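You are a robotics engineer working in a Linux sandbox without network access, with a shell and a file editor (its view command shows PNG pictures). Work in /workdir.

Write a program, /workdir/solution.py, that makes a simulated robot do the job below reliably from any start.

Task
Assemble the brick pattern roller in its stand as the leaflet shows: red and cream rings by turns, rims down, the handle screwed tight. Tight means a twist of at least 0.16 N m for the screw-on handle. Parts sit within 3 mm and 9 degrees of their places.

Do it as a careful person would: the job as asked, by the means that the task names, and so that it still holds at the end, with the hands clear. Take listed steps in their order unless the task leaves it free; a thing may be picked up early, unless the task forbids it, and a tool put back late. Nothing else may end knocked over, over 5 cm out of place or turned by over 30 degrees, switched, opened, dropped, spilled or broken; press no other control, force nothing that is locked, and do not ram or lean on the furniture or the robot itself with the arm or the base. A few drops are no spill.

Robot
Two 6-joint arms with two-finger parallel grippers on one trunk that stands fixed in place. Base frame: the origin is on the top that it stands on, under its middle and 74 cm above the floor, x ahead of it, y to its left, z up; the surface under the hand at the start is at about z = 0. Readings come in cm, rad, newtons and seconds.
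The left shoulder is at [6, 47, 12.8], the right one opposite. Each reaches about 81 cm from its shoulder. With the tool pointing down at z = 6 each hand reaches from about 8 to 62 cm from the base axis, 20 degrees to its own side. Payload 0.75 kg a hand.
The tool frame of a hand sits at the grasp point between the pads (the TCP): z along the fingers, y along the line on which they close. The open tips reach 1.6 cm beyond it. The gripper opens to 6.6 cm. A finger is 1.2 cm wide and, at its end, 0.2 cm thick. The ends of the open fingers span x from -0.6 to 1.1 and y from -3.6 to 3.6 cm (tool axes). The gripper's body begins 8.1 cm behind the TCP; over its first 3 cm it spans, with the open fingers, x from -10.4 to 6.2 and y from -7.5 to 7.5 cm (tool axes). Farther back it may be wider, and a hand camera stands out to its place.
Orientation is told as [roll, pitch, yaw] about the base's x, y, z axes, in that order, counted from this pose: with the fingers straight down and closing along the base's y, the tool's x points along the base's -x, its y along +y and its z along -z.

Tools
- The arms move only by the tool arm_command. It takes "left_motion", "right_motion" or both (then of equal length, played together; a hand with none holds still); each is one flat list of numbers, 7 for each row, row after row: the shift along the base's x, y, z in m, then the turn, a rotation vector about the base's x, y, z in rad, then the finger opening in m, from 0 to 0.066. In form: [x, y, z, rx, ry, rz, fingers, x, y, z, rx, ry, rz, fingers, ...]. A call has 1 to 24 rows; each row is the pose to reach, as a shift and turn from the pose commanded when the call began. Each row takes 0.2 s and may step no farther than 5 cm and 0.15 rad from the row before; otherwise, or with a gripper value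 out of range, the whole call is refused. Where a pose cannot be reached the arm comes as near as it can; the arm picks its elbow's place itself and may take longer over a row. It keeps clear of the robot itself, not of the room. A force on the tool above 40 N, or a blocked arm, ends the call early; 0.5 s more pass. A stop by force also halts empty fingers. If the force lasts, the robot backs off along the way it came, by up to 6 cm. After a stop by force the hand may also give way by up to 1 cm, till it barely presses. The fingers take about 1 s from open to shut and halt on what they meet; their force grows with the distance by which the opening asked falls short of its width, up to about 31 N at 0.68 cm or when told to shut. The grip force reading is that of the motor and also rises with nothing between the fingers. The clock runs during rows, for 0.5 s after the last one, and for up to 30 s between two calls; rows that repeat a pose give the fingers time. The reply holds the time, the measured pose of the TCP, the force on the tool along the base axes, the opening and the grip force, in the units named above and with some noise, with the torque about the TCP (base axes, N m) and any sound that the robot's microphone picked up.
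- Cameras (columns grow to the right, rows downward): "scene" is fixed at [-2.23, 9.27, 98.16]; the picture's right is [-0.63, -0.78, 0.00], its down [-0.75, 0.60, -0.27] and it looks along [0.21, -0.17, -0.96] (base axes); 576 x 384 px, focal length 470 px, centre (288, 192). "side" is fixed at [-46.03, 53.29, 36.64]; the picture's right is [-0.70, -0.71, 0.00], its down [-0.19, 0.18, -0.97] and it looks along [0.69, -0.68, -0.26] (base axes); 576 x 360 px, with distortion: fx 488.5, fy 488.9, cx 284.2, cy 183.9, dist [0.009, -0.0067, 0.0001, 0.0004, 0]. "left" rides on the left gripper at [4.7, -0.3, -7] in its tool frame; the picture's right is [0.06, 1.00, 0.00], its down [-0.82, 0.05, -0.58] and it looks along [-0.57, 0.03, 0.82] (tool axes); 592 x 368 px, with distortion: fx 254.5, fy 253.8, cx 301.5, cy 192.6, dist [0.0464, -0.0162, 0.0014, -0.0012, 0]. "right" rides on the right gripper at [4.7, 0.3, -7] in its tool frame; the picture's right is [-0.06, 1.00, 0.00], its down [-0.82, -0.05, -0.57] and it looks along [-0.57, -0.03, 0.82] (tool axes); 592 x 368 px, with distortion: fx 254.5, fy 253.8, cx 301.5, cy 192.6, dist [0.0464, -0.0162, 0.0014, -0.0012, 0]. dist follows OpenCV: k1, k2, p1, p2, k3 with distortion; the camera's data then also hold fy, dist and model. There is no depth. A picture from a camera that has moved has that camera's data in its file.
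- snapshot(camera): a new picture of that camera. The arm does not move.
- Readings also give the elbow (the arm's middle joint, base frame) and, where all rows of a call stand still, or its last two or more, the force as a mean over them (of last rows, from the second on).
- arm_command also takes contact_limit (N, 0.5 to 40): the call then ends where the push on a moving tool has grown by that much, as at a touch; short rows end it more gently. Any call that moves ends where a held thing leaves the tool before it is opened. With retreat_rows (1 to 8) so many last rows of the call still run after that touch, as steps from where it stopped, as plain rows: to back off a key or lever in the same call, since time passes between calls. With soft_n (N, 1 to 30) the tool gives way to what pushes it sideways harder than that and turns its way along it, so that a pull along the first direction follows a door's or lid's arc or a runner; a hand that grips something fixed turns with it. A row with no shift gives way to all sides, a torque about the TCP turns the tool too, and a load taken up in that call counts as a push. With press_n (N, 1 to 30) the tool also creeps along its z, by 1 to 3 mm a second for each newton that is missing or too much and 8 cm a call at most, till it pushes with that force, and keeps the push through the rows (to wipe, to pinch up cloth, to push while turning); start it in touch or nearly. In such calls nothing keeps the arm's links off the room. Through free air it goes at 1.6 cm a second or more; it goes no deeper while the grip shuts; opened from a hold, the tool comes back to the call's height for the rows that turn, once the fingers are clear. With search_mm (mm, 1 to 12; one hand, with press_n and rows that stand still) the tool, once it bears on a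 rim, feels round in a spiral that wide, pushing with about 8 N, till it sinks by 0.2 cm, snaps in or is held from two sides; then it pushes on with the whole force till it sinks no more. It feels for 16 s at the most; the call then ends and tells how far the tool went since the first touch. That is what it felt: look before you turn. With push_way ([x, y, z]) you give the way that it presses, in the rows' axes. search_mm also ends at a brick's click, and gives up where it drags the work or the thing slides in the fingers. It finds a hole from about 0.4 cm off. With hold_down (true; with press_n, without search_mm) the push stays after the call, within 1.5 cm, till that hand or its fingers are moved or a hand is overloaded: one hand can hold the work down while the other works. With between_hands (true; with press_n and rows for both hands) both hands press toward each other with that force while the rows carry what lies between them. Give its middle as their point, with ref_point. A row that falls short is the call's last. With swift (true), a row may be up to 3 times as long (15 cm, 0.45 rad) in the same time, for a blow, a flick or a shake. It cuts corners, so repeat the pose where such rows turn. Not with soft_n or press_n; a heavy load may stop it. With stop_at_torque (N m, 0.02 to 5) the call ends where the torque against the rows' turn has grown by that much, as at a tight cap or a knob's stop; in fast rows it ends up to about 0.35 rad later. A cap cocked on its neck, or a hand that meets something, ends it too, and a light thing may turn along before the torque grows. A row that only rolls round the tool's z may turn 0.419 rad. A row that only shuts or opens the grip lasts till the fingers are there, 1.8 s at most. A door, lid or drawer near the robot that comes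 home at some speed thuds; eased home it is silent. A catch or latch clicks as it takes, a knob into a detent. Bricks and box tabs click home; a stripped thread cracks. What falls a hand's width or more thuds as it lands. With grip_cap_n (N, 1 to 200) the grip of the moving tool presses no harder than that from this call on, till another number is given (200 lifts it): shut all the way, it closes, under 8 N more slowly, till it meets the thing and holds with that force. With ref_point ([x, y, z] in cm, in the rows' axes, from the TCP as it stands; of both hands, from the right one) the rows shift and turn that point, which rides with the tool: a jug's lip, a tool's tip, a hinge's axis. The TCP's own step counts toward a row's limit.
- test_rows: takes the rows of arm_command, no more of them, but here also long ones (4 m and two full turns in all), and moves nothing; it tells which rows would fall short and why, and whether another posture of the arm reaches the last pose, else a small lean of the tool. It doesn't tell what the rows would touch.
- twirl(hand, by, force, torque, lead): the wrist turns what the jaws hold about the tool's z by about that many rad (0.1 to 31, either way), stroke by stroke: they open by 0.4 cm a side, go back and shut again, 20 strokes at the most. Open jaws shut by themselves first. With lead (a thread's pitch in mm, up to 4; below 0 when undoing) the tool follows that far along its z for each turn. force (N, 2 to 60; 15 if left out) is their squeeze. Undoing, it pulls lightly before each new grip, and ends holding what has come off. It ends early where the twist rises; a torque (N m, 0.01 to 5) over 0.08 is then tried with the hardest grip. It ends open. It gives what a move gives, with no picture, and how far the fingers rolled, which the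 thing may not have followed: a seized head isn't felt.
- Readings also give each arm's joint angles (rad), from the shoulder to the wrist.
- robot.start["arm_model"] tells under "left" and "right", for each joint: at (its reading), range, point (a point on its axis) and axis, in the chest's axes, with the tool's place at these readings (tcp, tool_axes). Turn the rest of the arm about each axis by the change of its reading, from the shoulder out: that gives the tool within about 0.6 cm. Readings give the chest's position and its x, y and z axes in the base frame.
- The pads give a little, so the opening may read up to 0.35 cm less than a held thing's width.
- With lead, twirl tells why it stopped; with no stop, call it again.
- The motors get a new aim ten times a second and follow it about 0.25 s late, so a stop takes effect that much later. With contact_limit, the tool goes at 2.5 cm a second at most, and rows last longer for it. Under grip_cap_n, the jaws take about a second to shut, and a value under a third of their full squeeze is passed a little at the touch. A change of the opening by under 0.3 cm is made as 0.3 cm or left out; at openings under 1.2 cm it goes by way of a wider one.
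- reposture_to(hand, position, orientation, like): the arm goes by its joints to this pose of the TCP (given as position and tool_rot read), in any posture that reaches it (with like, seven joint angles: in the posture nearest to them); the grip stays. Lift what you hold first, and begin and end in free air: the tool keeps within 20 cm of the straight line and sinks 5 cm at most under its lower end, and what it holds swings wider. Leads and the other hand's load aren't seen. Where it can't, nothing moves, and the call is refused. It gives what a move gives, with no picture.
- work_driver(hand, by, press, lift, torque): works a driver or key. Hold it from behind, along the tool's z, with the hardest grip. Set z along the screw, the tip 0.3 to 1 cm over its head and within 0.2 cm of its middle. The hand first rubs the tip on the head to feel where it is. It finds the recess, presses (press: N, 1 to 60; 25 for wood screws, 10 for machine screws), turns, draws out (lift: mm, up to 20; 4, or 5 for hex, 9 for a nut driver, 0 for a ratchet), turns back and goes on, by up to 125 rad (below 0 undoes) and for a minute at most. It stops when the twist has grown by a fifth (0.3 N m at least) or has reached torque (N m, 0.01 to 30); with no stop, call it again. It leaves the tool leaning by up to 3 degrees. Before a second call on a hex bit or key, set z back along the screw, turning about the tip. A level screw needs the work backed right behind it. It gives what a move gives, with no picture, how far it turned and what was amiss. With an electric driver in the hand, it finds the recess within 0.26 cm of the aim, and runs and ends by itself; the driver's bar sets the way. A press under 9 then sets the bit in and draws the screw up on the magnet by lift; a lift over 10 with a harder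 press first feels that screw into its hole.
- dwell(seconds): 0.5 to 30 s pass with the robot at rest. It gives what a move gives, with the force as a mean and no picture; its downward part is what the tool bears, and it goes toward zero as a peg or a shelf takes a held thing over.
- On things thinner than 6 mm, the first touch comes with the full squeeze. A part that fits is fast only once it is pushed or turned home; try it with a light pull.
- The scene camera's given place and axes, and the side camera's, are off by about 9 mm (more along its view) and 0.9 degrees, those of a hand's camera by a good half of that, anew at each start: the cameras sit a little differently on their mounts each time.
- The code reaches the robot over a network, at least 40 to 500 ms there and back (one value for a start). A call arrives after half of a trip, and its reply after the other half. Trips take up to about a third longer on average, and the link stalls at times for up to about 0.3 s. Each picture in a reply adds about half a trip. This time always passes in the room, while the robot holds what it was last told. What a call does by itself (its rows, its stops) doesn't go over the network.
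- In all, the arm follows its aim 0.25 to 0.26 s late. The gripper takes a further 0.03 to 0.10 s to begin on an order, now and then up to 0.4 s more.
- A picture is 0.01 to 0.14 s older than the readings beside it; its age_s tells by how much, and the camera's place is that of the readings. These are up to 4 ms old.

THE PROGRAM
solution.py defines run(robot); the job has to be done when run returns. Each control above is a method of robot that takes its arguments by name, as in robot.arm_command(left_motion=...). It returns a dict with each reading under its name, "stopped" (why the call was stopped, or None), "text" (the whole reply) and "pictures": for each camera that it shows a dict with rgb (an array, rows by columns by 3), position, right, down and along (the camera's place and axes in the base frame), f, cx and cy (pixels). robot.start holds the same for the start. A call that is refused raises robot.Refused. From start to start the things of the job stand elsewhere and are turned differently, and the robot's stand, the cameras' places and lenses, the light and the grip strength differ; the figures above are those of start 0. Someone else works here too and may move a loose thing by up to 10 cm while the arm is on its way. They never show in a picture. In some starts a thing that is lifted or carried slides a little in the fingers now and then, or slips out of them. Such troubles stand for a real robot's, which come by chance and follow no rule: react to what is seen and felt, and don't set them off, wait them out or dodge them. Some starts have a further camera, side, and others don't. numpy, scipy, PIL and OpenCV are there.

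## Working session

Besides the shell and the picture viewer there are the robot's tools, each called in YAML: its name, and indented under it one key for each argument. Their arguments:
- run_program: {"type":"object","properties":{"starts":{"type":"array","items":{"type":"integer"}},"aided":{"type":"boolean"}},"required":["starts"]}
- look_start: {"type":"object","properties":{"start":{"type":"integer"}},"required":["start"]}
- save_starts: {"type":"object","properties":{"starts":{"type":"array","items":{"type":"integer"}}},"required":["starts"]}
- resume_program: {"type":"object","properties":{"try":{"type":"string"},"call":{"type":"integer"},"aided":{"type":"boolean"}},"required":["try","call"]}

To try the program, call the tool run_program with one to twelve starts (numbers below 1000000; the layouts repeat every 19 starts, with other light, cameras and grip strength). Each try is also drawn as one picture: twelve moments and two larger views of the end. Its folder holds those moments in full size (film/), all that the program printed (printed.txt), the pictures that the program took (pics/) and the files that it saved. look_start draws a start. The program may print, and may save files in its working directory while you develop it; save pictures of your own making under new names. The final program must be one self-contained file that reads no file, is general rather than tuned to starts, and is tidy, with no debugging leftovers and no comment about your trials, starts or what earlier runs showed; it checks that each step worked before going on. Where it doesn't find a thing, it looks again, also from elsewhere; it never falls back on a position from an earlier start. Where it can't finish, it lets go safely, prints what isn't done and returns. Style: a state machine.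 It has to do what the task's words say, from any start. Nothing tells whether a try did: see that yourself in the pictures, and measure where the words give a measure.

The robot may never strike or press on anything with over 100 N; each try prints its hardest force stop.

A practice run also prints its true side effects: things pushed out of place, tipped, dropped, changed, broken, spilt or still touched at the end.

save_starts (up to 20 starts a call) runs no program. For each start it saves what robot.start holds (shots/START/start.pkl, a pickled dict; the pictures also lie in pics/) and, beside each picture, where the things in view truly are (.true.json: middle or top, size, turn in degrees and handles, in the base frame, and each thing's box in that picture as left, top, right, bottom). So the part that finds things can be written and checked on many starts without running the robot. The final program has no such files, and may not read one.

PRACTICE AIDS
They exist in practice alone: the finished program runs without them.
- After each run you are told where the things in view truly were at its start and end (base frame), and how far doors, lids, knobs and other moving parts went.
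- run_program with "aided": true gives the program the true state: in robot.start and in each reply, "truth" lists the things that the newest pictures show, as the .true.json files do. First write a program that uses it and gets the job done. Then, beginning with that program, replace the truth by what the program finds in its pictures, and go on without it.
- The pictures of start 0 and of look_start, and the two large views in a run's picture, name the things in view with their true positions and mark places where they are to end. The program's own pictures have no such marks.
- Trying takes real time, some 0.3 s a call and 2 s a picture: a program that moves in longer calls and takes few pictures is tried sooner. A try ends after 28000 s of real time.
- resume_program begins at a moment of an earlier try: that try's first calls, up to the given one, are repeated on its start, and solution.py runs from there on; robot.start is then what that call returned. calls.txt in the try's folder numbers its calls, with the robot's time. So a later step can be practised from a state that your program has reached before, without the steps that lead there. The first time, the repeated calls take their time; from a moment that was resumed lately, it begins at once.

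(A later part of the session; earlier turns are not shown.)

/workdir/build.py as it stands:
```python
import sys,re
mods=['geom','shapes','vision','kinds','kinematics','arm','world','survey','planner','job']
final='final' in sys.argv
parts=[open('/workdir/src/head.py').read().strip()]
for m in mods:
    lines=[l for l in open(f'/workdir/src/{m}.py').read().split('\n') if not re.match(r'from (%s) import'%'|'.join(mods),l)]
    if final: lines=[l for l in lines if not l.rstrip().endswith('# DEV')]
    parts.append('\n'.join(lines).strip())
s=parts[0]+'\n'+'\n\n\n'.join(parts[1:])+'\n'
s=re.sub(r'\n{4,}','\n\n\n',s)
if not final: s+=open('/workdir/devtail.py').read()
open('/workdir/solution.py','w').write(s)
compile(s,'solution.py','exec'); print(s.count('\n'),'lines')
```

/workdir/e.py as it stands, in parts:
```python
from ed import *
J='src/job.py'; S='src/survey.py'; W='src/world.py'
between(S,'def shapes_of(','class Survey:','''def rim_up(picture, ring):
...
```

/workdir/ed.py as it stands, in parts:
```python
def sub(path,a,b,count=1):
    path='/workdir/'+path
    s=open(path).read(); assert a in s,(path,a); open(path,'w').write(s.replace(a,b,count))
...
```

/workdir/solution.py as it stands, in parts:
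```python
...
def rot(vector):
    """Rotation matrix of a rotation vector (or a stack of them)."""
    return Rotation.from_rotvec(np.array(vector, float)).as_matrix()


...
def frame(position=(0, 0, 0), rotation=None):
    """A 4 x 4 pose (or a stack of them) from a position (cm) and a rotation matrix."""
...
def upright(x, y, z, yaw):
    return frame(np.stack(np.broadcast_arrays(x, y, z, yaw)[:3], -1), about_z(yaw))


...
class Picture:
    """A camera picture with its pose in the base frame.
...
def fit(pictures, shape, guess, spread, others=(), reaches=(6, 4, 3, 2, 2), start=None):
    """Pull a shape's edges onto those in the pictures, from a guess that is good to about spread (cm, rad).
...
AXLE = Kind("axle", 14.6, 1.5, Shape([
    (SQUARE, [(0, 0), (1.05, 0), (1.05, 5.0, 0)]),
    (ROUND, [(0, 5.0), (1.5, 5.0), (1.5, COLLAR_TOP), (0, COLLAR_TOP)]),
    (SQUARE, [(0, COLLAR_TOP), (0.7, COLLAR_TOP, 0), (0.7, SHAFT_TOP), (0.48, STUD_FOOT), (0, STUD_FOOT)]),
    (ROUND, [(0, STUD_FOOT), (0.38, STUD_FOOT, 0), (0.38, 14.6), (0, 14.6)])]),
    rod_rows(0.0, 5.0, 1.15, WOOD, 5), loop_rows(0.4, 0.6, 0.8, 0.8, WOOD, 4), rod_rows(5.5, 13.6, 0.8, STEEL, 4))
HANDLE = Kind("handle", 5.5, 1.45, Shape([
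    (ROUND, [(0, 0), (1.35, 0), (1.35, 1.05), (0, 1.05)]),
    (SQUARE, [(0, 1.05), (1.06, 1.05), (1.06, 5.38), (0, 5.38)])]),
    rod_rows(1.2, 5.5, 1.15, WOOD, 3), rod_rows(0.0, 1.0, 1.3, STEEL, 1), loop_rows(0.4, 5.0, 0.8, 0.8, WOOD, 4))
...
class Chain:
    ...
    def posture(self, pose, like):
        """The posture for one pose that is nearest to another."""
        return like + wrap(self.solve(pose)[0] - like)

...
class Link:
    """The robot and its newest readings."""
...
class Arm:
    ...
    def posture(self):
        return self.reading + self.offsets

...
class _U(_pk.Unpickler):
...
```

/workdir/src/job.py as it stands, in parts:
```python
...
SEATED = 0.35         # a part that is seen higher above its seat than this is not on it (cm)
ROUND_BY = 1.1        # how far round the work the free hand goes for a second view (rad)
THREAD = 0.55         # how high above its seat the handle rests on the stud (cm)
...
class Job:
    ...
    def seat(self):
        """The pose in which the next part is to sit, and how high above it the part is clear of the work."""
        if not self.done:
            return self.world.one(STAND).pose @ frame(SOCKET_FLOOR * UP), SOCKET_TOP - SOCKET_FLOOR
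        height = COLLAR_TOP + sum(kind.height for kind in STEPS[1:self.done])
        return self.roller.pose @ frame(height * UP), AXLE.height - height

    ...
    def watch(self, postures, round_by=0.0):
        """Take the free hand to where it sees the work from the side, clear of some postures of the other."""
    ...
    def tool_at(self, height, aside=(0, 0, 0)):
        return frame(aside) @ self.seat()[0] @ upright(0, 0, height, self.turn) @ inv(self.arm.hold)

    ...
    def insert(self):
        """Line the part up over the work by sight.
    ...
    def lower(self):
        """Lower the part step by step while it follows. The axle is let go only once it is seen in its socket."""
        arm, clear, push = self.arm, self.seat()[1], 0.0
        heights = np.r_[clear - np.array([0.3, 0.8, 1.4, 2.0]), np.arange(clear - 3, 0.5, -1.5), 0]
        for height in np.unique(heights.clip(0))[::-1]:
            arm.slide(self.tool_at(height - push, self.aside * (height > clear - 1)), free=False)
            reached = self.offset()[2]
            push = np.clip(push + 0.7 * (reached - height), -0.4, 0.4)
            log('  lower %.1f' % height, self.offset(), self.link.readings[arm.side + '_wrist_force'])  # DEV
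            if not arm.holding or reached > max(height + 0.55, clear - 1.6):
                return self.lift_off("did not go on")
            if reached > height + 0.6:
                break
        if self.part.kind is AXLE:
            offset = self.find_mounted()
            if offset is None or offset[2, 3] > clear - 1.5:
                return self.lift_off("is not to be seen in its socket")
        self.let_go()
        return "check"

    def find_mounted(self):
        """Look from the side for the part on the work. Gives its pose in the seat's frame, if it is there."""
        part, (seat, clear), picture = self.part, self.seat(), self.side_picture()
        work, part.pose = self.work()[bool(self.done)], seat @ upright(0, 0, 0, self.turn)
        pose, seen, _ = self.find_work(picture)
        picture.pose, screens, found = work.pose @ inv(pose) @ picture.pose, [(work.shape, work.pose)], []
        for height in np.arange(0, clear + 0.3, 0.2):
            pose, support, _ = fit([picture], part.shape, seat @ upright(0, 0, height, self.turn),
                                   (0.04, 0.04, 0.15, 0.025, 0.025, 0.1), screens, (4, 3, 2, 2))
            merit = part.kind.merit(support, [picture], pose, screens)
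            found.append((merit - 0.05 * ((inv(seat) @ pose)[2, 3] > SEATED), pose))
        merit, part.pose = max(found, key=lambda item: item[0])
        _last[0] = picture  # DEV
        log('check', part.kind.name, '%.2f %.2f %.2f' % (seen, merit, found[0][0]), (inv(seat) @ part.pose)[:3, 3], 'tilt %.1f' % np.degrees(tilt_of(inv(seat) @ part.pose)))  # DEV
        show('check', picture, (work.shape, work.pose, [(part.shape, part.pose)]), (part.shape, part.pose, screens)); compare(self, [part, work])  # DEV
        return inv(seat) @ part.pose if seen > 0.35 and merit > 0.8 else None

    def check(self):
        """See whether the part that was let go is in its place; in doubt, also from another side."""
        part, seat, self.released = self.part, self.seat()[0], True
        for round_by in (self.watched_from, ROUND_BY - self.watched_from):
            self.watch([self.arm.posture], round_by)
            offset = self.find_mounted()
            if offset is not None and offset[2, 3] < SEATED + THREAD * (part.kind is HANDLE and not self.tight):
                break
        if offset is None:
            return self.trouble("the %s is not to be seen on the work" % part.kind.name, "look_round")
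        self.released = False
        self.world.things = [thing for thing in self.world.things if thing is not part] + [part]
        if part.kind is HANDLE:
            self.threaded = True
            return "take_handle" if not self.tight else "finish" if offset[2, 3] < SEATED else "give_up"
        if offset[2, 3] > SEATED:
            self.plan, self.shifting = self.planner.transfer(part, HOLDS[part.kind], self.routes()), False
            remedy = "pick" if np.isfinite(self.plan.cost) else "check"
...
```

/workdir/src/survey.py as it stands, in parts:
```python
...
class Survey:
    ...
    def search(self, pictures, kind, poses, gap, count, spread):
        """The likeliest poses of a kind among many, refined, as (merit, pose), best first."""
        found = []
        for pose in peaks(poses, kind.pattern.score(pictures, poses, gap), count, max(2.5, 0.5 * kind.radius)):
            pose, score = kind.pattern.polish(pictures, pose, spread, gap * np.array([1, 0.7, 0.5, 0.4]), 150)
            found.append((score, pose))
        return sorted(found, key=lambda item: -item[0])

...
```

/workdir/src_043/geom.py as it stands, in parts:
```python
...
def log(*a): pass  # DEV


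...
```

```bash
cd /workdir && for r in 046_start4005 046_start5014; do echo == $r; awk '/plan axle/{p=1} p' runs/$r/log.txt | grep -E "plan|in hand|  sight|fused|truth|lower|TROUBLE|check|settle end" | sed 's/  */ /g' | cut -c1-170 | head -90 ; done
```

```text
== 046_start4005
71 plan axle 5.2 right lean 60 [ 33.026 -19.774 0.909] [ 0.842 0.164 1.709 -0.262 1.154 0.923]
105 truth axle [ 38.4 -19.6 5.8] err [-0.25 0.38 0.22] yaw -87.0 err -1.2 tilt 46.5/46
106 truth axle [ 38.4 -19.6 5.8] err [-0.18 0.43 0.2 ] yaw -87.0 err -1.0 tilt 47.2/46
111 in hand 0.74 [ 0.158 0.045 -0.087 -0.002 -0.009 -0.009] width 1.34
111 truth axle [ 38.2 -19.7 10.2] err [-0.12 0.45 -0. ] yaw -88.0 err -0.4 tilt 47.0/47
126 in hand 0.74 [ 0.008 -0.009 -0.007 -0.002 -0.001 0.014] width 1.34
126 sight 0.00 0.73 [ 0.004 0.001 -0. 0. -0. 0.002] [0.468 0.431 0.433 0.023 0.024 0.035]
126 sight 0.71 0.84 [ 0.273 0.008 -0.088 0.03 0.008 -0.001] [0.064 0.397 0.228 0.016 0.013 0.024]
138 sight 0.70 0.60 [ 0.323 0.274 -0.065 0.004 -0.005 0. ] [0.402 0.351 0.214 0.016 0.017 0.027]
138 fused [ 0.248 0.156 -0.09 0.015 0.002 -0.001] 0.10 offset [0.283 0.363 5.46 0.033 0.002 0.013]
138 truth axle [15.4 -0.9 14.6] err [-0.05 0.26 0.11] yaw 87.0 err 2.2 tilt 0.6/1
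138 truth stand [15.6 -0.6 2.5] err [ 0.02 0.2 -0.06] yaw -92.0 err 0.3 tilt 0.2/0
145 settle end [-0.079 -0.098 0.074 -0.004 0.001 -0.002]
145 in hand 0.73 [ 0.008 0. 0. -0.015 -0.003 0.016] width 1.34
145 sight 0.00 0.73 [ 0.003 0.003 -0.001 0. 0. 0.004] [0.462 0.424 0.433 0.023 0.024 0.034]
145 sight 0.69 0.66 [ 0.197 0.197 0.107 -0.005 0.004 0.022] [0.398 0.353 0.226 0.015 0.016 0.025]
145 fused [0.04 0.055 0.148 0.004 0.003 0.01 ] 0.12 offset [ 0.028 -0.037 4.778 -0.011 0.001 0.018]
145 truth axle [15.7 -0.7 13.8] err [-0.06 0.26 -0.13] yaw 87.0 err 1.8 tilt 1.0/1
145 truth stand [15.6 -0.6 2.5] err [ 0.06 0.26 -0.2 ] yaw -92.0 err 0.3 tilt 0.2/0
150 STATE lower call 77 done 0
151 lower 2.9 [-0.185 0.06 3.25 -0.002 0.001 -0.003] [-0.9, -4.4, 6.8]
152 lower 2.4 [ 0.112 -0.031 3.215 -0.007 -0.009 -0.002] [3.7, 4.1, 14.3]
153 TROUBLE the axle did not go on -> carry
165 in hand 0.67 [-0.156 0.042 0.009 0.002 0.022 -0.01 ] width 1.34
165 sight 0.00 0.68 [-0.022 0.004 0.003 0. 0.002 0.002] [0.471 0.434 0.432 0.023 0.024 0.035]
165 sight 0.72 0.78 [-0.126 -0.255 -0.112 0.022 0.022 0.009] [0.073 0.405 0.217 0.017 0.013 0.025]
177 sight 0.72 0.67 [-0.12 0.114 0.052 0. 0.011 -0.01 ] [0.384 0.374 0.191 0.015 0.015 0.026]
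177 fused [-0.146 0.001 -0.073 0.013 0.014 0.003] 0.10 offset [-0.363 0.142 5.991 0.019 0.038 -0.03 ]
177 truth axle [15.8 -0.6 15.1] err [-0.12 0.17 -0.06] yaw 86.0 err 0.3 tilt 1.3/2
177 truth stand [15.6 -0.6 2.5] err [-0.09 0.27 -0.13] yaw -92.0 err 0.3 tilt 0.2/0
184 settle end [ 0.115 -0.064 0.113 -0.007 0.001 0. ]
184 in hand 0.74 [-0.092 0.007 0.012 -0.013 -0.006 0.017] width 1.34
184 sight 0.31 0.52 [-1.097 1.167 0.324 0.017 0.057 0.178] [0.238 0.083 0.148 0.034 0.034 0.034]
184 sight 0.69 0.63 [ 0.349 0.147 -0.005 -0.002 0.001 0. ] [0.403 0.353 0.225 0.016 0.017 0.027]
184 fused [ 0.155 -0.009 0.07 0.005 0.003 -0.012] 0.12 offset [-0.018 -0.027 4.528 -0.005 -0.002 0.017]
184 truth axle [15.7 -0.6 13.6] err [ 0.02 0.18 -0.18] yaw 88.0 err 2.0 tilt 0.8/1
184 truth stand [15.6 -0.6 2.5] err [ 0.06 0.26 -0.2 ] yaw -92.0 err 0.3 tilt 0.2/0
186 STATE lower call 100 done 0
187 lower 2.9 [-0.14 -0.11 3.326 -0.003 -0.003 -0.006] [1.9, 1.7, 8.1]
188 lower 2.4 [-0.059 -0.15 3.174 -0.003 -0.012 -0.013] [2.7, 1.4, 15.9]
189 TROUBLE the axle did not go on -> carry
201 in hand 0.76 [-0.083 0.035 0.006 0.001 0.012 -0.002] width 1.34
201 sight 0.00 0.76 [-0.013 0.002 0. 0. 0.001 -0. ] [0.473 0.437 0.43 0.023 0.024 0.034]
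201 sight 0.69 0.75 [-0.155 -0.842 0.337 -0.003 0.007 -0.02 ] [0.067 0.444 0.297 0.017 0.013 0.026]
204 sight 0.76 0.75 [-0.396 -0.513 0.564 0.042 0.021 -0.021] [0.081 0.381 0.364 0.016 0.013 0.02 ]
204 fused [-0.243 -0.048 -0.034 0.02 0.013 -0.017] 0.15 offset [-0.762 -0.105 6.588 0.011 0.03 -0.026]
204 truth axle [16.2 -0.6 15.6] err [-0.15 0.19 -0.2 ] yaw 87.0 err 0.8 tilt 1.1/2
204 truth stand [15.6 -0.6 2.5] err [-0.18 0.22 -0.18] yaw -92.0 err 0.3 tilt 0.2/0
211 settle end [ 0.027 -0.163 0.099 -0.002 0.005 -0.005]
211 in hand 0.67 [-0.139 0.012 0.062 -0.02 0.013 0.015] width 1.34
211 sight 0.29 0.50 [-1.012 -0.21 -1.218 -0.012 0.025 0.084] [0.301 0.069 0.11 0.015 0.017 0.017]
211 sight 0.73 0.78 [-0.035 -0.502 0.399 0.029 -0.005 -0.022] [0.096 0.384 0.397 0.016 0.013 0.018]
211 fused [ 0.07 -0.047 -0.064 0.024 -0.008 -0.026] 0.11 offset [-0.021 -0.149 4.533 0.001 0.009 0.012]
211 truth axle [15.5 -0.7 13.6] err [-0.11 0.22 -0.08] yaw 89.0 err 1.4 tilt 1.8/1
211 truth stand [15.6 -0.6 2.5] err [-0.11 0.17 -0.11] yaw -92.0 err 0.3 tilt 0.2/0
213 STATE lower call 121 done 0
214 lower 2.9 [-0.002 0.054 3.135 -0.004 -0.001 0. ] [1.4, 2.4, 4.5]
215 lower 2.4 [-0.102 -0.041 2.302 -0.005 -0.001 -0. ] [2.2, 3.5, 2.6]
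216 lower 1.8 [-0.104 0.006 1.692 0.001 -0.002 -0.002] [1.5, 2.2, 3.9]
216 lower 1.2 [-0.131 -0.046 1.22 -0.005 0.001 -0.002] [1.3, 2.5, 2.2]
217 lower 0.0 [-0.11 -0.058 0.314 -0.001 -0.001 -0.005] [2.3, 4.3, 6.5]
217 check axle 0.73 0.94 0.91 [0.01 0.005 0.208] tilt 0.8
217 pic 18 check
217 truth axle [15.7 -0.8 9.3] err [-0.17 0.46 -0.1 ] yaw 88.0 err -3.5 tilt 0.7/2
217 truth stand [15.6 -0.6 2.5] err [-0.11 0.17 -0.11] yaw -92.0 err 0.3 tilt 0.2/0
220 STATE check call 129 done 0
232 check axle 0.73 1.46 1.46 [-0.002 0.01 -0.032] tilt 1.9
232 pic 19 check
232 truth axle [15.6 -0.6 9.1] err [ 0.05 0.34 -0.15] yaw 88.0 err 0.1 tilt 1.8/0
232 truth stand [15.6 -0.6 2.5] err [-0.11 0.17 -0.11] yaw -92.0 err 0.3 tilt 0.2/0
== 046_start5014
74 plan axle 5.3 right lean 60 [ 33.622 -19.08 0.929] [ 0.821 0.089 1.81 -0.247 1.022 0.937]
108 truth axle [ 38.6 -19.4 6.1] err [-0.15 0.26 0.25] yaw -2.0 err 0.5 tilt 43.9/43
109 truth axle [ 38.6 -19.4 6.1] err [-0.08 0.3 0.16] yaw -2.0 err -1.1 tilt 44.1/43
114 in hand 0.77 [ 0.205 0.022 0.011 0.019 -0.009 -0.005] width 1.33
114 truth axle [ 38.6 -19.5 10.5] err [-0.03 0.29 0.02] yaw -4.0 err -0.3 tilt 43.8/43
129 in hand 0.72 [ 0.105 -0.046 -0.017 -0.004 -0.011 -0.013] width 1.33
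129 sight 0.00 0.72 [ 0.017 -0.002 -0.001 -0. -0.002 -0.001] [0.468 0.43 0.433 0.023 0.024 0.034]
129 sight 0.58 0.61 [ 0.254 0.153 0.037 0.012 -0. 0.031] [0.082 0.385 0.244 0.016 0.013 0.018]
141 sight 0.72 0.66 [ 0.288 -0.006 -0.088 0.01 -0.003 0.036] [0.366 0.388 0.205 0.016 0.016 0.022]
141 fused [ 0.267 0.024 0.004 0.008 -0.001 0.033] 0.10 offset [ 0.246 0.183 5.477 0.016 -0.003 0.03 ]
141 truth axle [17.1 -4.3 14.4] err [0.25 0.17 0.11] yaw 175.0 err -0.3 tilt 0.2/1
141 truth stand [17.4 -4.2 2.5] err [ 0.21 0.13 -0.25] yaw -95.0 err -0.2 tilt 0.2/0
143 in hand 0.71 [ 0.065 -0.008 -0.006 -0.011 -0.004 0.005] width 1.33
143 sight 0.00 0.72 [ 0.006 -0. -0.001 -0. -0. 0. ] [0.462 0.423 0.433 0.023 0.024 0.035]
143 sight 0.61 0.60 [-0.009 0.301 -0.115 0. -0.01 0.027] [0.363 0.381 0.22 0.016 0.016 0.022]
143 fused [-0.155 0.102 -0.011 0.004 -0.003 0.021] 0.12 offset [-0.326 0.083 4.59 -0.006 -0.003 0.006]
143 truth axle [17.5 -4.3 13.5] err [ 0.23 0.15 -0.05] yaw 173.0 err 0.9 tilt 0.7/1
143 truth stand [17.4 -4.2 2.5] err [ 0.07 0.24 -0.24] yaw -95.0 err -0.2 tilt 0.2/0
151 settle end [-0.035 -0.023 0.037 -0.001 0.001 0.003]
151 STATE lower call 73 done 0
152 lower 2.9 [-0.123 0.096 3.175 0.004 0. -0.002] [1.7, -0.3, 5.9]
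153 lower 2.4 [-0.113 0.071 3.194 0.004 -0.007 -0.007] [2.4, -1.8, 12.7]
154 TROUBLE the axle did not go on -> carry
166 in hand 0.71 [ 0.024 -0.013 -0.002 -0.005 0.002 0. ] width 1.33
166 sight 0.00 0.71 [ 0.002 0. -0.001 0. -0. 0. ] [0.474 0.437 0.433 0.023 0.024 0.034]
166 sight 0.60 0.69 [ 0.106 0.187 -0.065 0.004 0.018 -0.008] [0.09 0.389 0.214 0.016 0.013 0.016]
179 sight 0.63 0.63 [-0.002 -0.041 0.28 -0.004 -0.008 0.031] [0.358 0.393 0.18 0.015 0.015 0.021]
179 fused [ 0.123 0.046 0.1 -0.002 0.006 0.006] 0.10 offset [-0.026 -0.021 6.781 -0.021 0.015 -0.02 ]
179 truth axle [17.3 -4.2 15.7] err [ 0.29 0.13 -0.29] yaw 173.0 err 0.1 tilt 1.2/2
179 truth stand [17.4 -4.2 2.5] err [ 0.2 0.28 -0.34] yaw -95.0 err -0.2 tilt 0.2/0
186 settle end [ 0.069 0.009 -0.033 -0.002 0.001 0.003]
186 in hand 0.69 [ 0.011 -0.015 -0.001 0. -0.007 -0.006] width 1.33
186 sight 0.35 0.63 [-1.085 0.703 -1.41 -0.007 0.036 -0.006] [1.079 0.361 0.631 0.056 0.061 0.083]
186 sight 0.63 0.61 [ 0.11 0.205 -0.302 0.001 -0.013 0.035] [0.365 0.38 0.224 0.016 0.016 0.021]
186 fused [-0.068 0.004 -0.147 -0. -0.003 0.025] 0.12 offset [-0.242 0.036 4.408 0.003 -0.009 0.014]
186 truth axle [17.5 -4.1 13.4] err [ 0.27 0.14 -0.08] yaw 174.0 err 0.1 tilt 0.2/1
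186 truth stand [17.4 -4.2 2.5] err [ 0.13 0.29 -0.19] yaw -95.0 err -0.2 tilt 0.2/0
194 settle end [ 0.036 0.033 0.015 -0.001 -0.002 0.004]
194 STATE lower call 102 done 0
195 lower 2.9 [-0.035 0.101 3.08 0.001 -0.003 -0.001] [1.2, 0.7, 1.7]
196 lower 2.4 [ 0.02 0.159 2.274 0.007 -0.002 0. ] [0.1, -0.6, 3.0]
197 lower 1.8 [-0.055 0.149 1.788 0.001 -0.001 -0. ] [0.5, 0.1, 2.7]
198 lower 1.2 [-0.009 0.161 1.416 -0. -0.002 -0. ] [1.3, -1.3, 6.1]
199 lower 0.0 [-0.126 0.11 0.09 -0.002 -0.002 -0.001] [1.3, -0.2, 8.2]
199 check axle 0.64 0.95 0.95 [ 0.022 -0.024 -0.11 ] tilt 0.8
199 pic 13 check
199 truth axle [17.3 -4.2 9.1] err [ 0.27 0.16 -0.3 ] yaw 174.0 err 0.6 tilt 0.8/1
199 truth stand [17.4 -4.2 2.5] err [ 0.13 0.29 -0.19] yaw -95.0 err -0.2 tilt 0.2/0
203 STATE check call 110 done 0
205 check axle 0.66 1.23 1.23 [ 0.049 -0.032 0.121] tilt 1.0
205 pic 14 check
205 truth axle [17.4 -4.2 9.1] err [ 0.27 0.18 -0.07] yaw 174.0 err 0.2 tilt 0.9/0
205 truth stand [17.4 -4.2 2.5] err [ 0.13 0.29 -0.19] yaw -95.0 err -0.2 tilt 0.2/0
```

```bash
cd /workdir && grep -B8 -A1 "not to be seen in its socket" runs/0{3[5-9],4[0-6]}_*/log.txt | grep -E "lower|check axle|TROUBLE" | sed 's/  */ /g; s/runs.//; s/log.txt//' | cut -c1-170 | head -40; echo; for d in runs/0{37,41,43,46}_*; do grep -A3 "lower 0.0" $d/log.txt | grep "check axle" | awk '{printf "%s/%s ", $4,$5}'; done; echo; python - <<'E'
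import cv2,numpy as np
d='/workdir/runs/045_start5017/pics/'
n='089_right 109_right 140_right 158_right 170_right 186_right 195_right 209_right'.split()
t=[]
for k in n:
    im=cv2.imread(d+k+'.png'); im=((im/255)**0.75*255).astype(np.uint8)[:,220:400].copy(); cv2.putText(im,k,(5,20),0,0.7,(0,255,255),2); t.append(im)
cv2.imwrite('/workdir/v/a.png',np.hstack(t))
E
sed -n 148,166p runs/045_start5017/calls.txt | tr '\n' ';'
```

```text
037_start2003/-187 lower 1.2 [-0.03 -0.173 1.238 0.002 -0.001 -0.005] [0.3, -0.5, 5.8]
037_start2003/-188 lower 0.0 [ 0.159 -0.183 0.494 0.009 -0.012 -0.008] [-1.2, -8.5, 11.4]
037_start2003/-188 check axle 0.55 0.64 0.63 [-0.009 0.006 0.135] tilt 0.9
037_start2003/:191 TROUBLE the axle is not to be seen in its socket -> carry
041_start3013/-136 lower 1.2 [-0.026 -0.017 1.252 -0.001 0.004 -0.005] [-4.4, -9.3, 3.3]
041_start3013/-137 lower 0.0 [ 0.086 0.175 0.513 0.011 0. -0.001] [-4.3, -10.2, 9.1]
041_start3013/-137 check axle 0.61 0.67 0.63 [-0.011 0.013 0.728] tilt 0.6
041_start3013/:138 TROUBLE the axle is not to be seen in its socket -> carry
041_start3014/-138 lower 1.2 [-0.014 -0.102 1.403 -0.002 -0.002 -0.005] [1.6, -1.4, 5.0]
041_start3014/-139 lower 0.0 [ 0.162 -0.242 0.296 -0.003 -0.011 -0.006] [-0.1, -5.3, 10.0]
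041_start3014/-139 check axle 0.60 0.58 0.55 [ 0.005 -0.001 2.652] tilt 0.5
041_start3014/:140 TROUBLE the axle is not to be seen in its socket -> carry
043_start4005/-193 lower 1.2 [ 0.02 0.008 1.346 -0.004 0. 0.001] [1.7, 4.1, 2.6]
043_start4005/-194 lower 0.0 [ 0.1 0.024 0.072 -0.004 -0.003 0.001] [3.2, 5.4, 6.8]
043_start4005/-194 check axle 0.57 0.41 0.41 [-0.008 0.008 0.003] tilt 0.1
043_start4005/:196 TROUBLE the axle is not to be seen in its socket -> carry

0.65/1.19 0.66/1.03 0.60/0.98 0.55/0.64 0.63/1.07 0.67/1.19 0.75/1.25 0.68/1.18 0.69/1.24 0.58/1.11 0.65/1.10 0.66/1.14 0.65/0.95 0.68/1.17 0.61/0.67 0.65/1.19 0.60/0.58 0.65/1.16 0.74/1.04 0.61/1.12 0.64/0.94 0.74/1.20 0.66/0.98 0.70/1.17 0.71/1.24 0.69/1.19 0.65/1.20 0.60/0.93 0.67/0.88 0.74/1.19 0.57/0.41 0.67/1.14 0.69/1.26 0.68/1.03 0.68/1.16 0.71/1.18 0.73/0.94 0.67/1.13 0.74/1.25 0.82/1.11 0.67/1.21 0.70/1.01 0.64/0.95 0.67/1.03 
148 238.9 s arm_command;149 239.9 s arm_command;150 240.7 s arm_command;151 241.6 s arm_command;152 242.4 s arm_command;153 243.4 s arm_command;154 244.2 s arm_command;155 244.9 s arm_command;156 246.1 s arm_command;157 251.1 s arm_command;158 255.1 s arm_command;159 259.4 s arm_command;160 259.5 s snapshot;161 265.1 s arm_command;162 266.4 s arm_command;163 270.4 s arm_command;164 270.5 s snapshot;165 276.1 s arm_command;166 278.4 s arm_command;
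```

View /workdir/v/a.png

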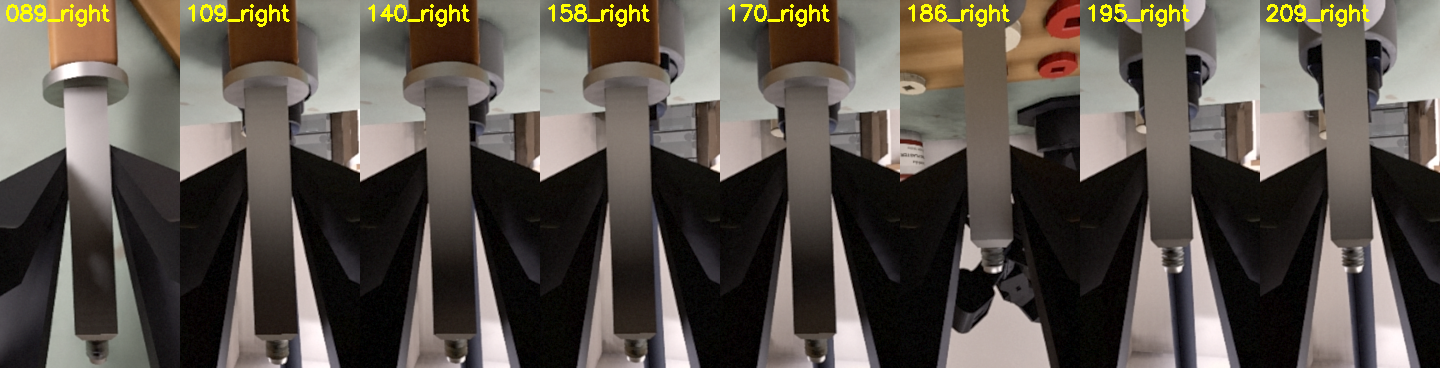

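```bash
cd /workdir && python - <<'E'
import cv2,numpy as np,re
t=[]
for r in '037_start2003 041_start3013 041_start3014 043_start4005 046_start4005 046_start5014'.split():
    L=open(f'runs/{r}/log.txt').read().split('\n')
    i=next(k for k,l in enumerate(L) if 'check axle' in l)
    n=int(re.search(r'pic (\d+)',L[i+1]).group(1))
    im=cv2.imread(f'runs/{r}/o{n:03d}_check.jpg')[100:700,300:900].copy(); cv2.putText(im,r+L[i][14:25],(5,20),0,0.7,(0,255,255),2); t.append(im)
cv2.imwrite('v/a.png',np.vstack([np.hstack(t[:3]),np.hstack(t[3:])]))
E
```

```text
(no output)
```

View /workdir/v/a.png

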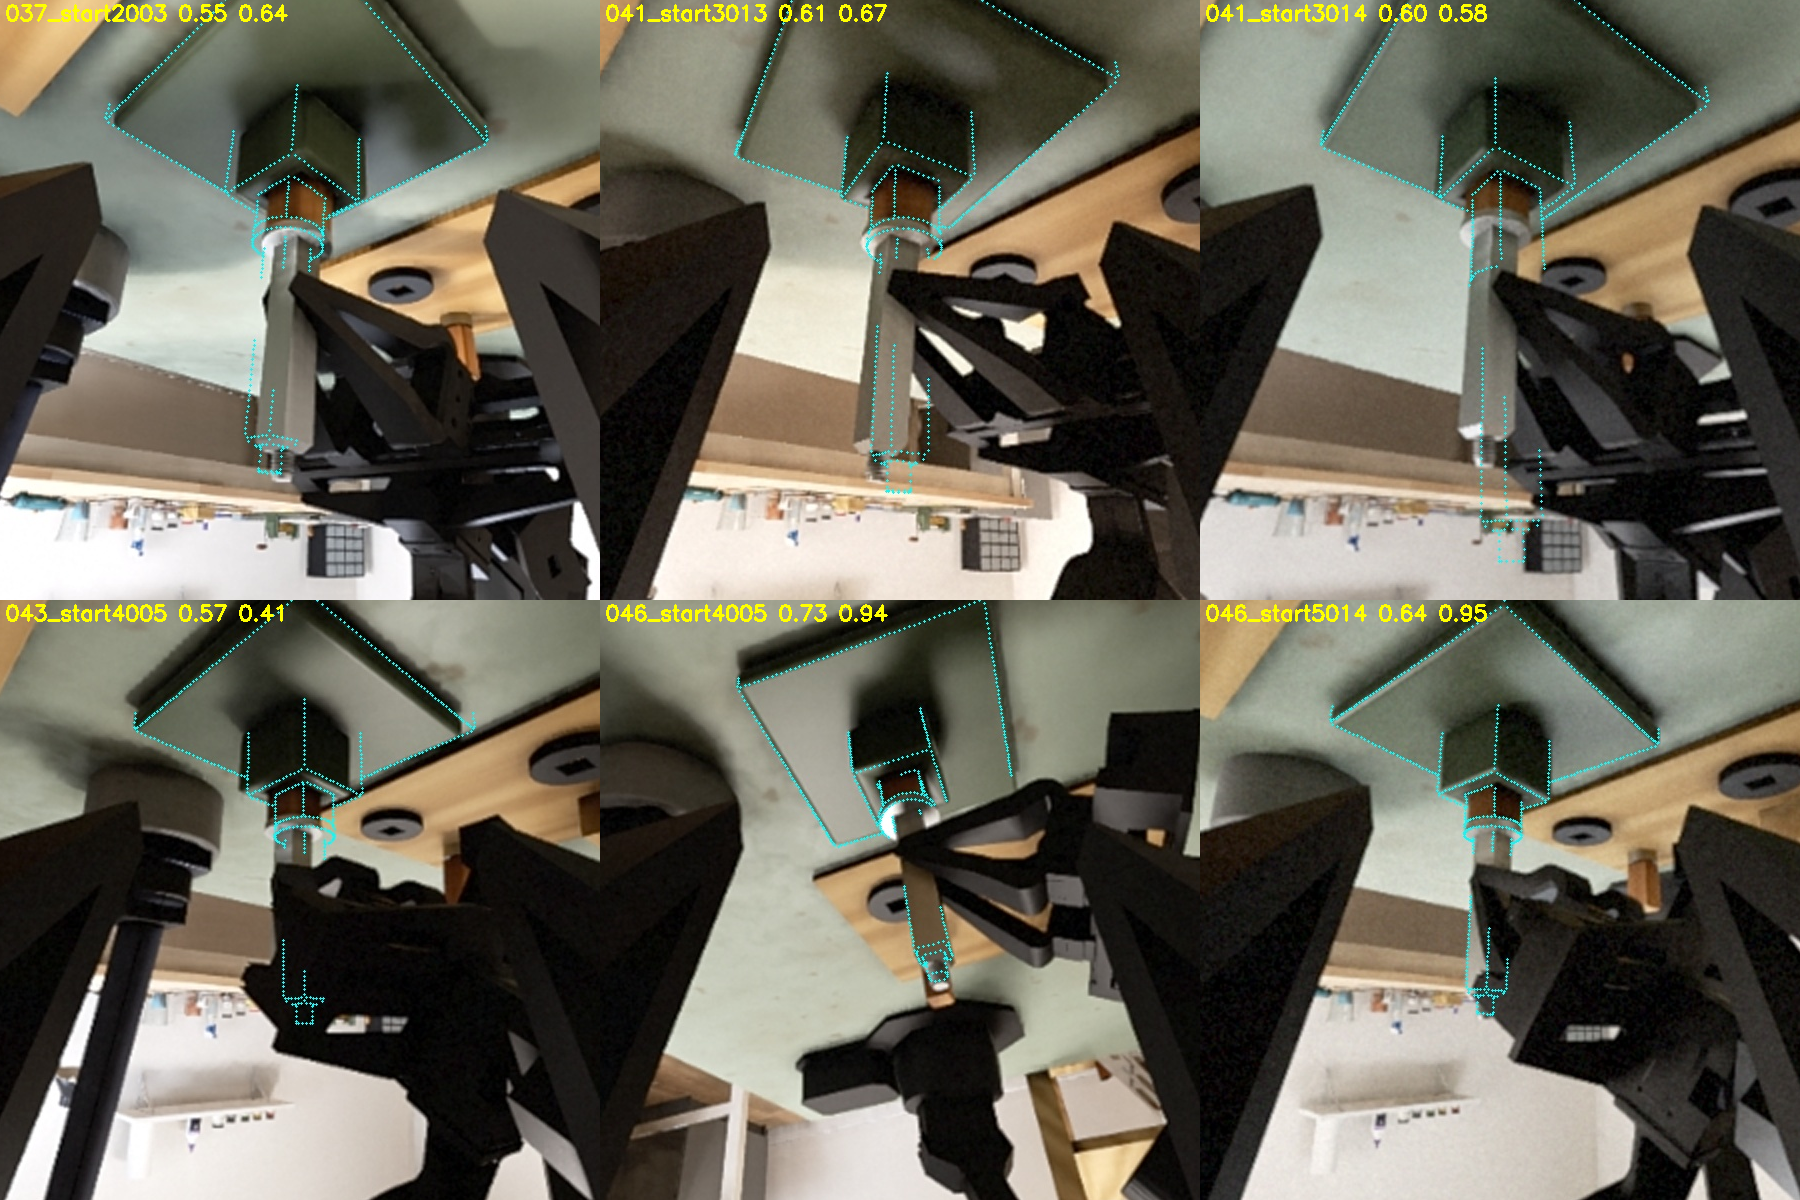

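```bash
cd /workdir && cat off.py; cat t22.py | head -50; ls runs/043_start4005/*.pkl | tr '\n' ' ' | sed 's/runs.043_start4005.//g' | cut -c1-400; cat runs/043_start4005/pics/010_left.json | head -c 700
```

```text
"""offline helpers"""
import sys, pickle, numpy as np, cv2
sys.path.insert(0,'/workdir/src')
from planner import *
from mont import *
np.set_printoptions(precision=3, suppress=True, linewidth=200, legacy='1.25')
def pic(d):
    p=Picture(dict(rgb=d['rgb'],f=d['f'],fy=d['fy'],cx=d['cx'],cy=d['cy'],dist=d['dist'],position=d['pose'][:3,3],along=d['pose'][:3,2],right=d['pose'][:3,0]))
    p.free=np.unpackbits(d['free'])[:p.free.size].reshape(p.free.shape); return p
def fat(o):
    if isinstance(o,dict) and o.get('PIC'): return pic(o)
    if isinstance(o,dict): return {k:fat(v) for k,v in o.items()}
    if isinstance(o,list): return [fat(v) for v in o]
    return o
def get(path): return fat(pickle.load(open(path,'rb')))
KINDS={k.name:k for k in (RED_RING,CREAM_RING,DISC,STAND,AXLE,HANDLE,BOARD,HOLDER,LEAFLET)}
def overlay(p,items,centre=None,half=70,zoom=4,gamma=0.7,dots=True):
    im=((p.rgb/255)**gamma*255).astype(np.uint8)
    if centre is None: x0=y0=0; w,h=p.size
    else:
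        c=p.project(carry(inv(p.pose),[centre]))[0]; x0,y0=int(c[0]-half),int(c[1]-half); w=h=2*half
    M=np.array([[zoom,0,-x0*zoom+(zoom-1)/2],[0,zoom,-y0*zoom+(zoom-1)/2]],float)
    im=cv2.warpAffine(im,M,(int(w*zoom),int(h*zoom)),flags=cv2.INTER_CUBIC)
    for shape,pose,*o in items if dots else []:
        p.drawn=np.zeros((0,2)); edge_terms(p,shape,pose,2,o[0] if o else ())
        for u,v in p.drawn@M[:,:2].T+M[:,2]: cv2.circle(im,(int(round(u)),int(round(v))),1,(0,255,255),-1)
    return im
import glob,json
def truth_things(run):
    T={}
    st=get_start(run)
    for x in st['truth']: T.setdefault(x['name'],[]).append(x)
    return T
def get_start(run): return pickle.load(open(f'runs/{run}/survey.pkl','rb'))['start']
def true_camera(p,marks,reaches=(12,10,8,6,4,3,2,2)):
    for reach in reaches:
        T=[]
        for sh,b in marks:
            e=edge_terms(p,sh,b,reach,()); e[:,:6]=e[:,:6]@adjoint(inv(b)@p.pose); T.append(e)
        T=np.vstack(T); step=np.zeros(6)
        for _ in range(4):
            w=T[:,7]*T[:,8]/(1+(3*(T[:,6]-T[:,:6]@step)/reach)**2)
            I=T[:,:6].T@(T[:,:6]*w[:,None])+np.diag([1,1,1,1e3,1e3,1e3]); step=np.linalg.solve(I,T[:,:6].T@(w*T[:,6]))
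        p.pose=nudge(p.pose,-step)
    return (T[:,7]*T[:,8]*np.exp(-.5*((T[:,6]-T[:,:6]@step)/.8)**2)).sum()/T[:,8].sum(), I
from PIL import Image
class FakeRobot:
    def __init__(s,start): s.start=start
def offline(run):
    """arms, world, views rebuilt from a run's pictures"""
    st=get_start(run); link=Link(FakeRobot(st)); arms=[Arm(link,'left'),Arm(link,'right')]
    for a in arms: a.chain.limits[0,1]=1.33
    def rd(f):
        j=json.load(open(f)); j['rgb']=np.array(Image.open(f[:-4]+'png'))[...,:3]; return Picture(j)
    views=[]
    for a in arms:
        for f in sorted(glob.glob(f'runs/{run}/pics/*_{a.side}.json'))[1:10]:
            p=rd(f); views.append((a,a.chain.posture(p.pose@inv(a.mount),np.array([1,0,1.6,0,1.5,0])),p))
    scene=rd(sorted(glob.glob(f'runs/{run}/pics/*_scene.json'))[1]); scene.near=120
    return arms,World(arms),views,scene
import geom,survey,world,arm,vision
def plog(*a): print(*[str(x).replace('array','').replace('\n','') for x in a])
def verbose():
    for m in list(sys.modules.values()):
        if getattr(m,'__file__','') and '/workdir/src' in (m.__file__ or ''): m.log=plog
def errors(run,things):
    T=sum(truth_things(run).values(),[])
    for t in things:
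        key = {'red ring': 'red pattern', 'cream ring': 'cream pattern', 'axle': 'roller axle'}.get(t.kind.name, t.kind.name)
        c = carry(t.pose, [(0, 0, t.kind.height / 2)])[0]
        m=[x for x in T if key in x['name']]
        if m:
            x=min(m,key=lambda x:norm(x['centre']-c)); e=c-x['centre']
            if 'axle parts' in x['name']: e[2]+=1.5
            yield t.kind.name,e,np.degrees(wrap(yaw_of(t.pose) - np.radians(x['yaw']), QUARTER)),np.degrees(tilt_of(t.pose))-x['tilt']
def calibrated(run):
    arms,W,views,scene=offline(run); A,T,P=pickle.load(open(f'v/cal_{run}.pkl','rb'))
    for a,(o,m) in zip(arms,A): a.offsets,a.mount=o,m
    W.things=[Thing(KINDS[n],p) for n,p in T]
    for (_,_,p),(pose,free) in zip(views,P): p.pose,p.free=pose,free
    return arms,W,[v[2] for v in views],scene
RUNS='014_start206 014_start198 014_start201 014_start191 014_start194 014_start197 014_start203 013_start120 013_start3'.split()
STEPS = [AXLE, DISC] + 3 * [RED_RING, CREAM_RING] + [DISC, HANDLE]
def true_pose(x,kind):
    tilt,yaw=np.radians(x['tilt']),np.radians(x['yaw'])
    if kind is AXLE and x['tilt']>80: R=about_z(yaw+QUARTER)@about_y(tilt)
    elif kind is AXLE and x['tilt']>20: R=about_z(wrap(yaw,QUARTER))@about_y(tilt)
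    else: R=about_z(yaw)
    return frame(np.array(x['centre'])-R[:,2]*kind.height/2,R)
def true_world(s):
    st=load(s); link=Link(FakeRobot(st)); arms=[Arm(link,'left'),Arm(link,'right')]
    for a in arms: a.chain.limits[0,1]=1.33
    W=World(arms); T={}
    for ss in (s,133+s if s<6 else 114+s):
      for f in sorted(glob.glob(f'shots/{ss}/pics/*.true.json')):
        for x in json.load(open(f))['things']:
            if not any(n==x['name'] and norm(np.array(c)-x['centre'])<1 for n,c in T): T[(x['name'],tuple(x['centre']))]=x
    K={'red pattern ring':RED_RING,'cream pattern ring':CREAM_RING,'end disc':DISC,'roller axle':AXLE,'screw-on handle':HANDLE,'roller stand':STAND}
    for x in T.values():
        n=x['name']; yaw=np.radians(x['yaw'])
        if n in K: W.things.append(Thing(K[n],true_pose(x,K[n])))
        elif 'board' in n:
            b=upright(*x['centre'][:2],0,yaw+QUARTER); W.things.append(Thing(BOARD,b))
            if 'axle' in n: W.things.append(Thing(HOLDER,b@HOLDER_ON_BOARD))
        elif 'leaflet' in n: W.things.append(Thing(LEAFLET,upright(x['centre'][0]-1.8-7.6,x['centre'][1],0,yaw+QUARTER)@LEAFLET_ON_TABLE))
    return arms,W
def lean_of(hold): return round(np.degrees(np.arctan2(-hold[0,2],-hold[2,2])))
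def late(run,arms,lo,hi,opening=6.6):
    out=[]
    st=get_start(run); link=Link(FakeRobot(st))
    for a in arms:
        raw=Arm(link,a.side)
        for f in sorted(glob.glob(f'runs/{run}/pics/*_{a.side}.json')):
            if lo<=int(f.split('/')[-1].split('_')[0])<=hi:
                j=json.load(open(f)); j['rgb']=np.array(Image.open(f[:-4]+'png'))[...,:3]; p=Picture(j)
                tool=a.chain.tool(raw.chain.posture(p.pose@inv(raw.mount),np.array([1,0,1.6,0,1.5,0]))+a.offsets)
                p.pose=tool@a.mount
                for hull in Fingers(opening).hulls(): p.block(carry(tool,hull),3)
                out.append(p)
    return out
import glob,re,sys,numpy as np
R=[]
for f in sorted(sum((glob.glob('runs/%s_*/log.txt'%n) for n in sys.argv[1:]),[])):
    for l in open(f):
        if re.match(r'\d+ rim ',l):
            v=[float(x) for x in re.findall(r'\d\.\d*',l.split('[')[1])]; R.append((round(v[1]-v[0],2),v[0],l.split()[2],f[5:18],l.split()[0]))
R.sort(); print(len(R),np.percentile([r[0] for r in R],[0,5,25,50,75,95,100]),R[-4:])
ck000.pkl ck045.pkl ck053.pkl ck054.pkl ck057.pkl ck073.pkl ck076.pkl ck080.pkl ck102.pkl ck109.pkl ck113.pkl ck134.pkl ck142.pkl ck146.pkl ck156.pkl ck157.pkl ck160.pkl ck168.pkl ck179.pkl ck180.pkl ck189.pkl ck190.pkl ck192.pkl ck202.pkl ck213.pkl ck214.pkl ck223.pkl ck224.pkl ck226.pkl ck238.pkl ck248.pkl ck249.pkl ck259.pkl ck260.pkl ck263.pkl ck279.pkl ck288.pkl ck289.pkl ck299.pkl ck300.pkl 
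{"position": [13.5, 27.11, 27.78], "right": [0.8985, 0.4388, 0.0004], "down": [0.3582, -0.7341, 0.577], "along": [0.2534, -0.5183, -0.8168], "f": 254.5, "cx": 301.5, "cy": 192.6, "fy": 253.8, "dist": [0.0464, -0.0162, 0.0014, -0.0012, 0], "model": "radial", "age_s": 0.034}
```

```bash
cd /workdir && python - <<'E'
from ed import *
sub('src/job.py','''        if self.part.kind is AXLE:
            offset = self.find_mounted()
''','''        if self.part.kind is AXLE:
            offset = self.look_for_mounted(clear - 1.5)
''')
sub('src/job.py','''        for height in np.arange(0, clear + 0.3, 0.2):
            pose, support, _ = fit([picture], part.shape, seat @ upright(0, 0, height, self.turn),
                                   (0.04, 0.04, 0.15, 0.025, 0.025, 0.1), screens, (4, 3, 2, 2))
''','''        for height, lean in itertools.product(np.arange(0, clear + 0.3, 0.2), PLAY if part.kind is AXLE else [(0, 0)]):
            guess = seat @ upright(0, 0, height, self.turn)
            pose, support, _ = fit([picture], part.shape, guess, (0.04, 0.04, 0.15, 0.025, 0.025, 0.1), screens,
                                   (4, 3, 2, 2), guess @ frame(rotation=rot((*lean, 0))))
''')
sub('src/job.py','''    def check(self):
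        """See whether the part that was let go is in its place; in doubt, also from another side."""
        part, seat, self.released = self.part, self.seat()[0], True
        for round_by in (self.watched_from, ROUND_BY - self.watched_from):
            self.watch([self.arm.posture], round_by)
            offset = self.find_mounted()
            if offset is not None and offset[2, 3] < SEATED + THREAD * (part.kind is HANDLE and not self.tight):
                break
        if offset is None:
''','''    def look_for_mounted(self, height):
        """Like find_mounted, but unless the part is seen below a height over its seat, also from another side."""
        for round_by in (self.watched_from, ROUND_BY - self.watched_from):
            self.watch([self.arm.posture], round_by)
            offset = self.find_mounted()
            if offset is not None and offset[2, 3] < height:
                break
        return offset

    def check(self):
        """See whether the part that was let go is in its place."""
        part, seat, self.released = self.part, self.seat()[0], True
        offset = self.look_for_mounted(SEATED + THREAD * (part.kind is HANDLE and not self.tight))
        if offset is None:
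''')
sub('src/job.py','''ROUND_BY = 1.1 ''','''PLAY = list(itertools.product((0, -0.025, 0.025), repeat=2))    # how the axle may lean in its socket (rad)
ROUND_BY = 1.1 ''')
E
python build.py
cat > ck.py <<'E'
"""load checkpoints offline"""
import os,sys,glob,json,re,numpy as np,importlib.util
from PIL import Image
os.makedirs('/tmp/ck',exist_ok=True); os.chdir('/tmp/ck')
sys.path.insert(0,'/workdir')
import solution as S
from solution import *
def load(run,n):
    u=S._U(open(f'/workdir/runs/{run}/ck{n:03d}.pkl','rb')); link=Link.__new__(Link); u.link=link
    job,state,calls,link.readings=u.load(); link.shot={}; S._job[0]=job
    return job,state
def snaps(run):
    calls=[int(l.split()[0]) for l in open(f'/workdir/runs/{run}/calls.txt') if 'snapshot' in l]
    pics=[p for p in sorted(glob.glob(f'/workdir/runs/{run}/pics/*.json'),key=lambda p:int(os.path.basename(p).split('_')[0])) if not os.path.basename(p).startswith('000') and 'true' not in p]
    assert len(calls)==len(pics),(len(calls),len(pics))
    return list(zip(calls,pics))
def read(f):
    j=json.load(open(f)); j['rgb']=np.array(Image.open(f[:-4]+'png'))[...,:3]; return j
def states(run):
    return [(m.group(1),int(m.group(2)),int(m.group(3))) for m in re.finditer(r'STATE (\w+) call (\d+) done (\d+)',open(f'/workdir/runs/{run}/log.txt').read())]
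def set_tool(arm,tool):
    q=arm.chain.posture(tool,arm.posture)-arm.offsets
    arm.link.readings[arm.side+'_joint angles']=list(np.insert(q,2,0))
def feed(job,f): job.link.picture=lambda camera: Picture(read(f))
out=[]
S.log=lambda *a: out.append(' '.join(str(x) for x in a))
S.show=lambda *a: None
E
cat > t23.py <<'E'
from ck import *
for d in sorted(glob.glob('/workdir/runs/%s_*'%sys.argv[1])):
    run=os.path.basename(d); st=states(run); sn=snaps(run); res=[]
    for (s,n,done),nxt in zip(st,st[1:]):
        if s!='lower' or done: continue
        job,_=load(run,n)
        f=[p for c,p in sn if c<=n][-1]
        set_tool(job.arm,job.tool_at(job.seat()[1]+1.4)); feed(job,f); out.clear(); o=job.find_mounted()
        res.append('null '+' '.join(out[-1].split()[2:4])+(' h=%.1f'%o[2,3] if o is not None else ''))
        f=[p for c,p in sn if n<c<=nxt[1]]
        if f:
            job,_=load(run,n)
            set_tool(job.arm,job.tool_at(0.2)); feed(job,f[0]); out.clear(); o=job.find_mounted()
            res.append('IN '+' '.join(out[-1].split()[2:4])+(' h=%.1f'%o[2,3] if o is not None else ' REJECT'))
    print(run,' | '.join(res))
E
export OMP_NUM_THREADS=1; for r in 037 041 043 046; do python t23.py $r > /tmp/t23_$r.txt 2>&1 & done; wait; cat /tmp/t23_*.txt | cut -c1-200
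```

```text
2076 lines
037_start2000 null 0.69 0.84 h=3.4 | null 0.69 0.83 h=3.4 | null 0.64 0.75 | null 0.70 0.83 h=3.5 | IN 0.62 1.17 h=-0.1
037_start2001 null 0.63 0.58 | null 0.68 0.98 h=3.5 | IN 0.67 1.06 h=-0.0
037_start2002 null 0.61 0.83 h=3.3 | IN 0.59 0.92 h=0.1
037_start2003 null 0.65 0.87 h=2.6 | IN 0.64 1.20 h=0.3 | null 0.62 0.92 h=3.4 | IN 0.62 1.11 h=0.8
037_start2004 null 0.69 0.66 | IN 0.61 1.07 h=-0.0
037_start2005 null 0.73 1.10 h=3.5 | IN 0.76 1.25 h=-0.1
037_start2006 null 0.69 1.02 h=3.5 | IN 0.63 1.16 h=0.2
037_start2007 null 0.72 0.71 | IN 0.72 1.19 h=-0.2
037_start2008 null 0.63 0.71 | null 0.64 0.44 | null 0.61 0.61 | IN 0.58 1.10 h=0.1
037_start2009 null 0.63 0.87 h=2.4 | IN 0.65 1.24 h=-0.2
041_start3010 null 0.64 0.72 | null 0.71 0.95 h=3.4 | null 0.68 0.66 | IN 0.69 1.10 h=-0.0
041_start3011 null 0.61 0.87 h=3.2 | IN 0.65 0.95 h=-0.1
041_start3012 null 0.70 0.92 h=2.6 | IN 0.69 1.18 h=0.1
041_start3013 null 0.59 0.87 h=3.3 | IN 0.61 1.11 h=0.6 | null 0.61 0.88 h=3.5 | null 0.67 0.78 | null 0.63 0.86 h=3.3 | IN 0.65 1.21 h=0.0
041_start3014 null 0.64 0.69 | IN 0.64 1.15 h=0.3 | null 0.65 0.69 | IN 0.66 1.18 h=0.3
041_start3015 null 0.72 0.55 | IN 0.74 1.01 h=-0.1
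041_start3016 null 0.61 0.88 h=3.2 | IN 0.61 1.11 h=-0.1
041_start3017 null 0.69 0.78 | IN 0.64 0.98 h=0.1
041_start3018 null 0.71 0.73 | IN 0.74 1.21 h=0.2
041_start3019 null 0.64 0.84 h=2.6 | IN 0.66 1.00 h=0.0
043_start2005 null 0.73 1.11 h=3.2 | IN 0.73 1.24 h=-0.1
043_start28 null 0.70 0.97 h=3.5 | IN 0.69 1.25 h=-0.0
043_start4000 null 0.70 1.08 h=2.5 | IN 0.69 1.20 h=0.2
043_start4001 null 0.64 0.92 h=3.6 | IN 0.65 1.24 h=0.0
043_start4002 null 0.59 0.51 | IN 0.60 0.97 h=0.3
043_start4003 null 0.68 0.57 | IN 0.67 0.87 h=-0.0
043_start4004 null 0.73 0.92 h=3.5 | IN 0.74 1.21 h=0.0
043_start4005 null 0.72 0.92 h=3.5 | null 0.72 0.80 | IN 0.72 0.89 h=-0.1 | null 0.73 0.67 | IN 0.66 1.18 h=0.3
043_start4006 null 0.64 0.57 | null 0.65 0.59 | null 0.71 0.88 h=2.5 | null 0.60 0.93 h=3.4 | IN 0.63 1.20 h=0.1
043_start4007 null 0.69 0.70 | null 0.71 0.67 | IN 0.68 1.04 h=-0.0
043_start4008 null 0.71 0.76 | IN 0.68 1.16 h=-0.1
043_start4009 null 0.71 1.01 h=3.3 | IN 0.60 0.99 h=0.0
046_start4005 null 0.71 0.78 | null 0.72 0.85 h=3.5 | null 0.76 0.90 h=3.5 | IN 0.73 0.96 h=0.2
046_start4006 null 0.69 0.65 | IN 0.70 1.09 h=-0.2
046_start5000 null 0.72 1.00 h=3.6 | IN 0.74 1.29 h=-0.1
046_start5002 null 0.82 0.81 h=3.4 | IN 0.62 1.00 h=-0.1
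046_start5004 null 0.66 1.04 h=3.3 | IN 0.67 1.22 h=0.1
046_start5012 null 0.72 0.66 | IN 0.70 1.09 h=-0.1
046_start5014 null 0.64 0.75 | null 0.65 0.83 h=2.5 | IN 0.65 0.92 h=-0.2
046_start5017 null 0.74 0.70 | IN 0.66 1.08 h=0.1
```

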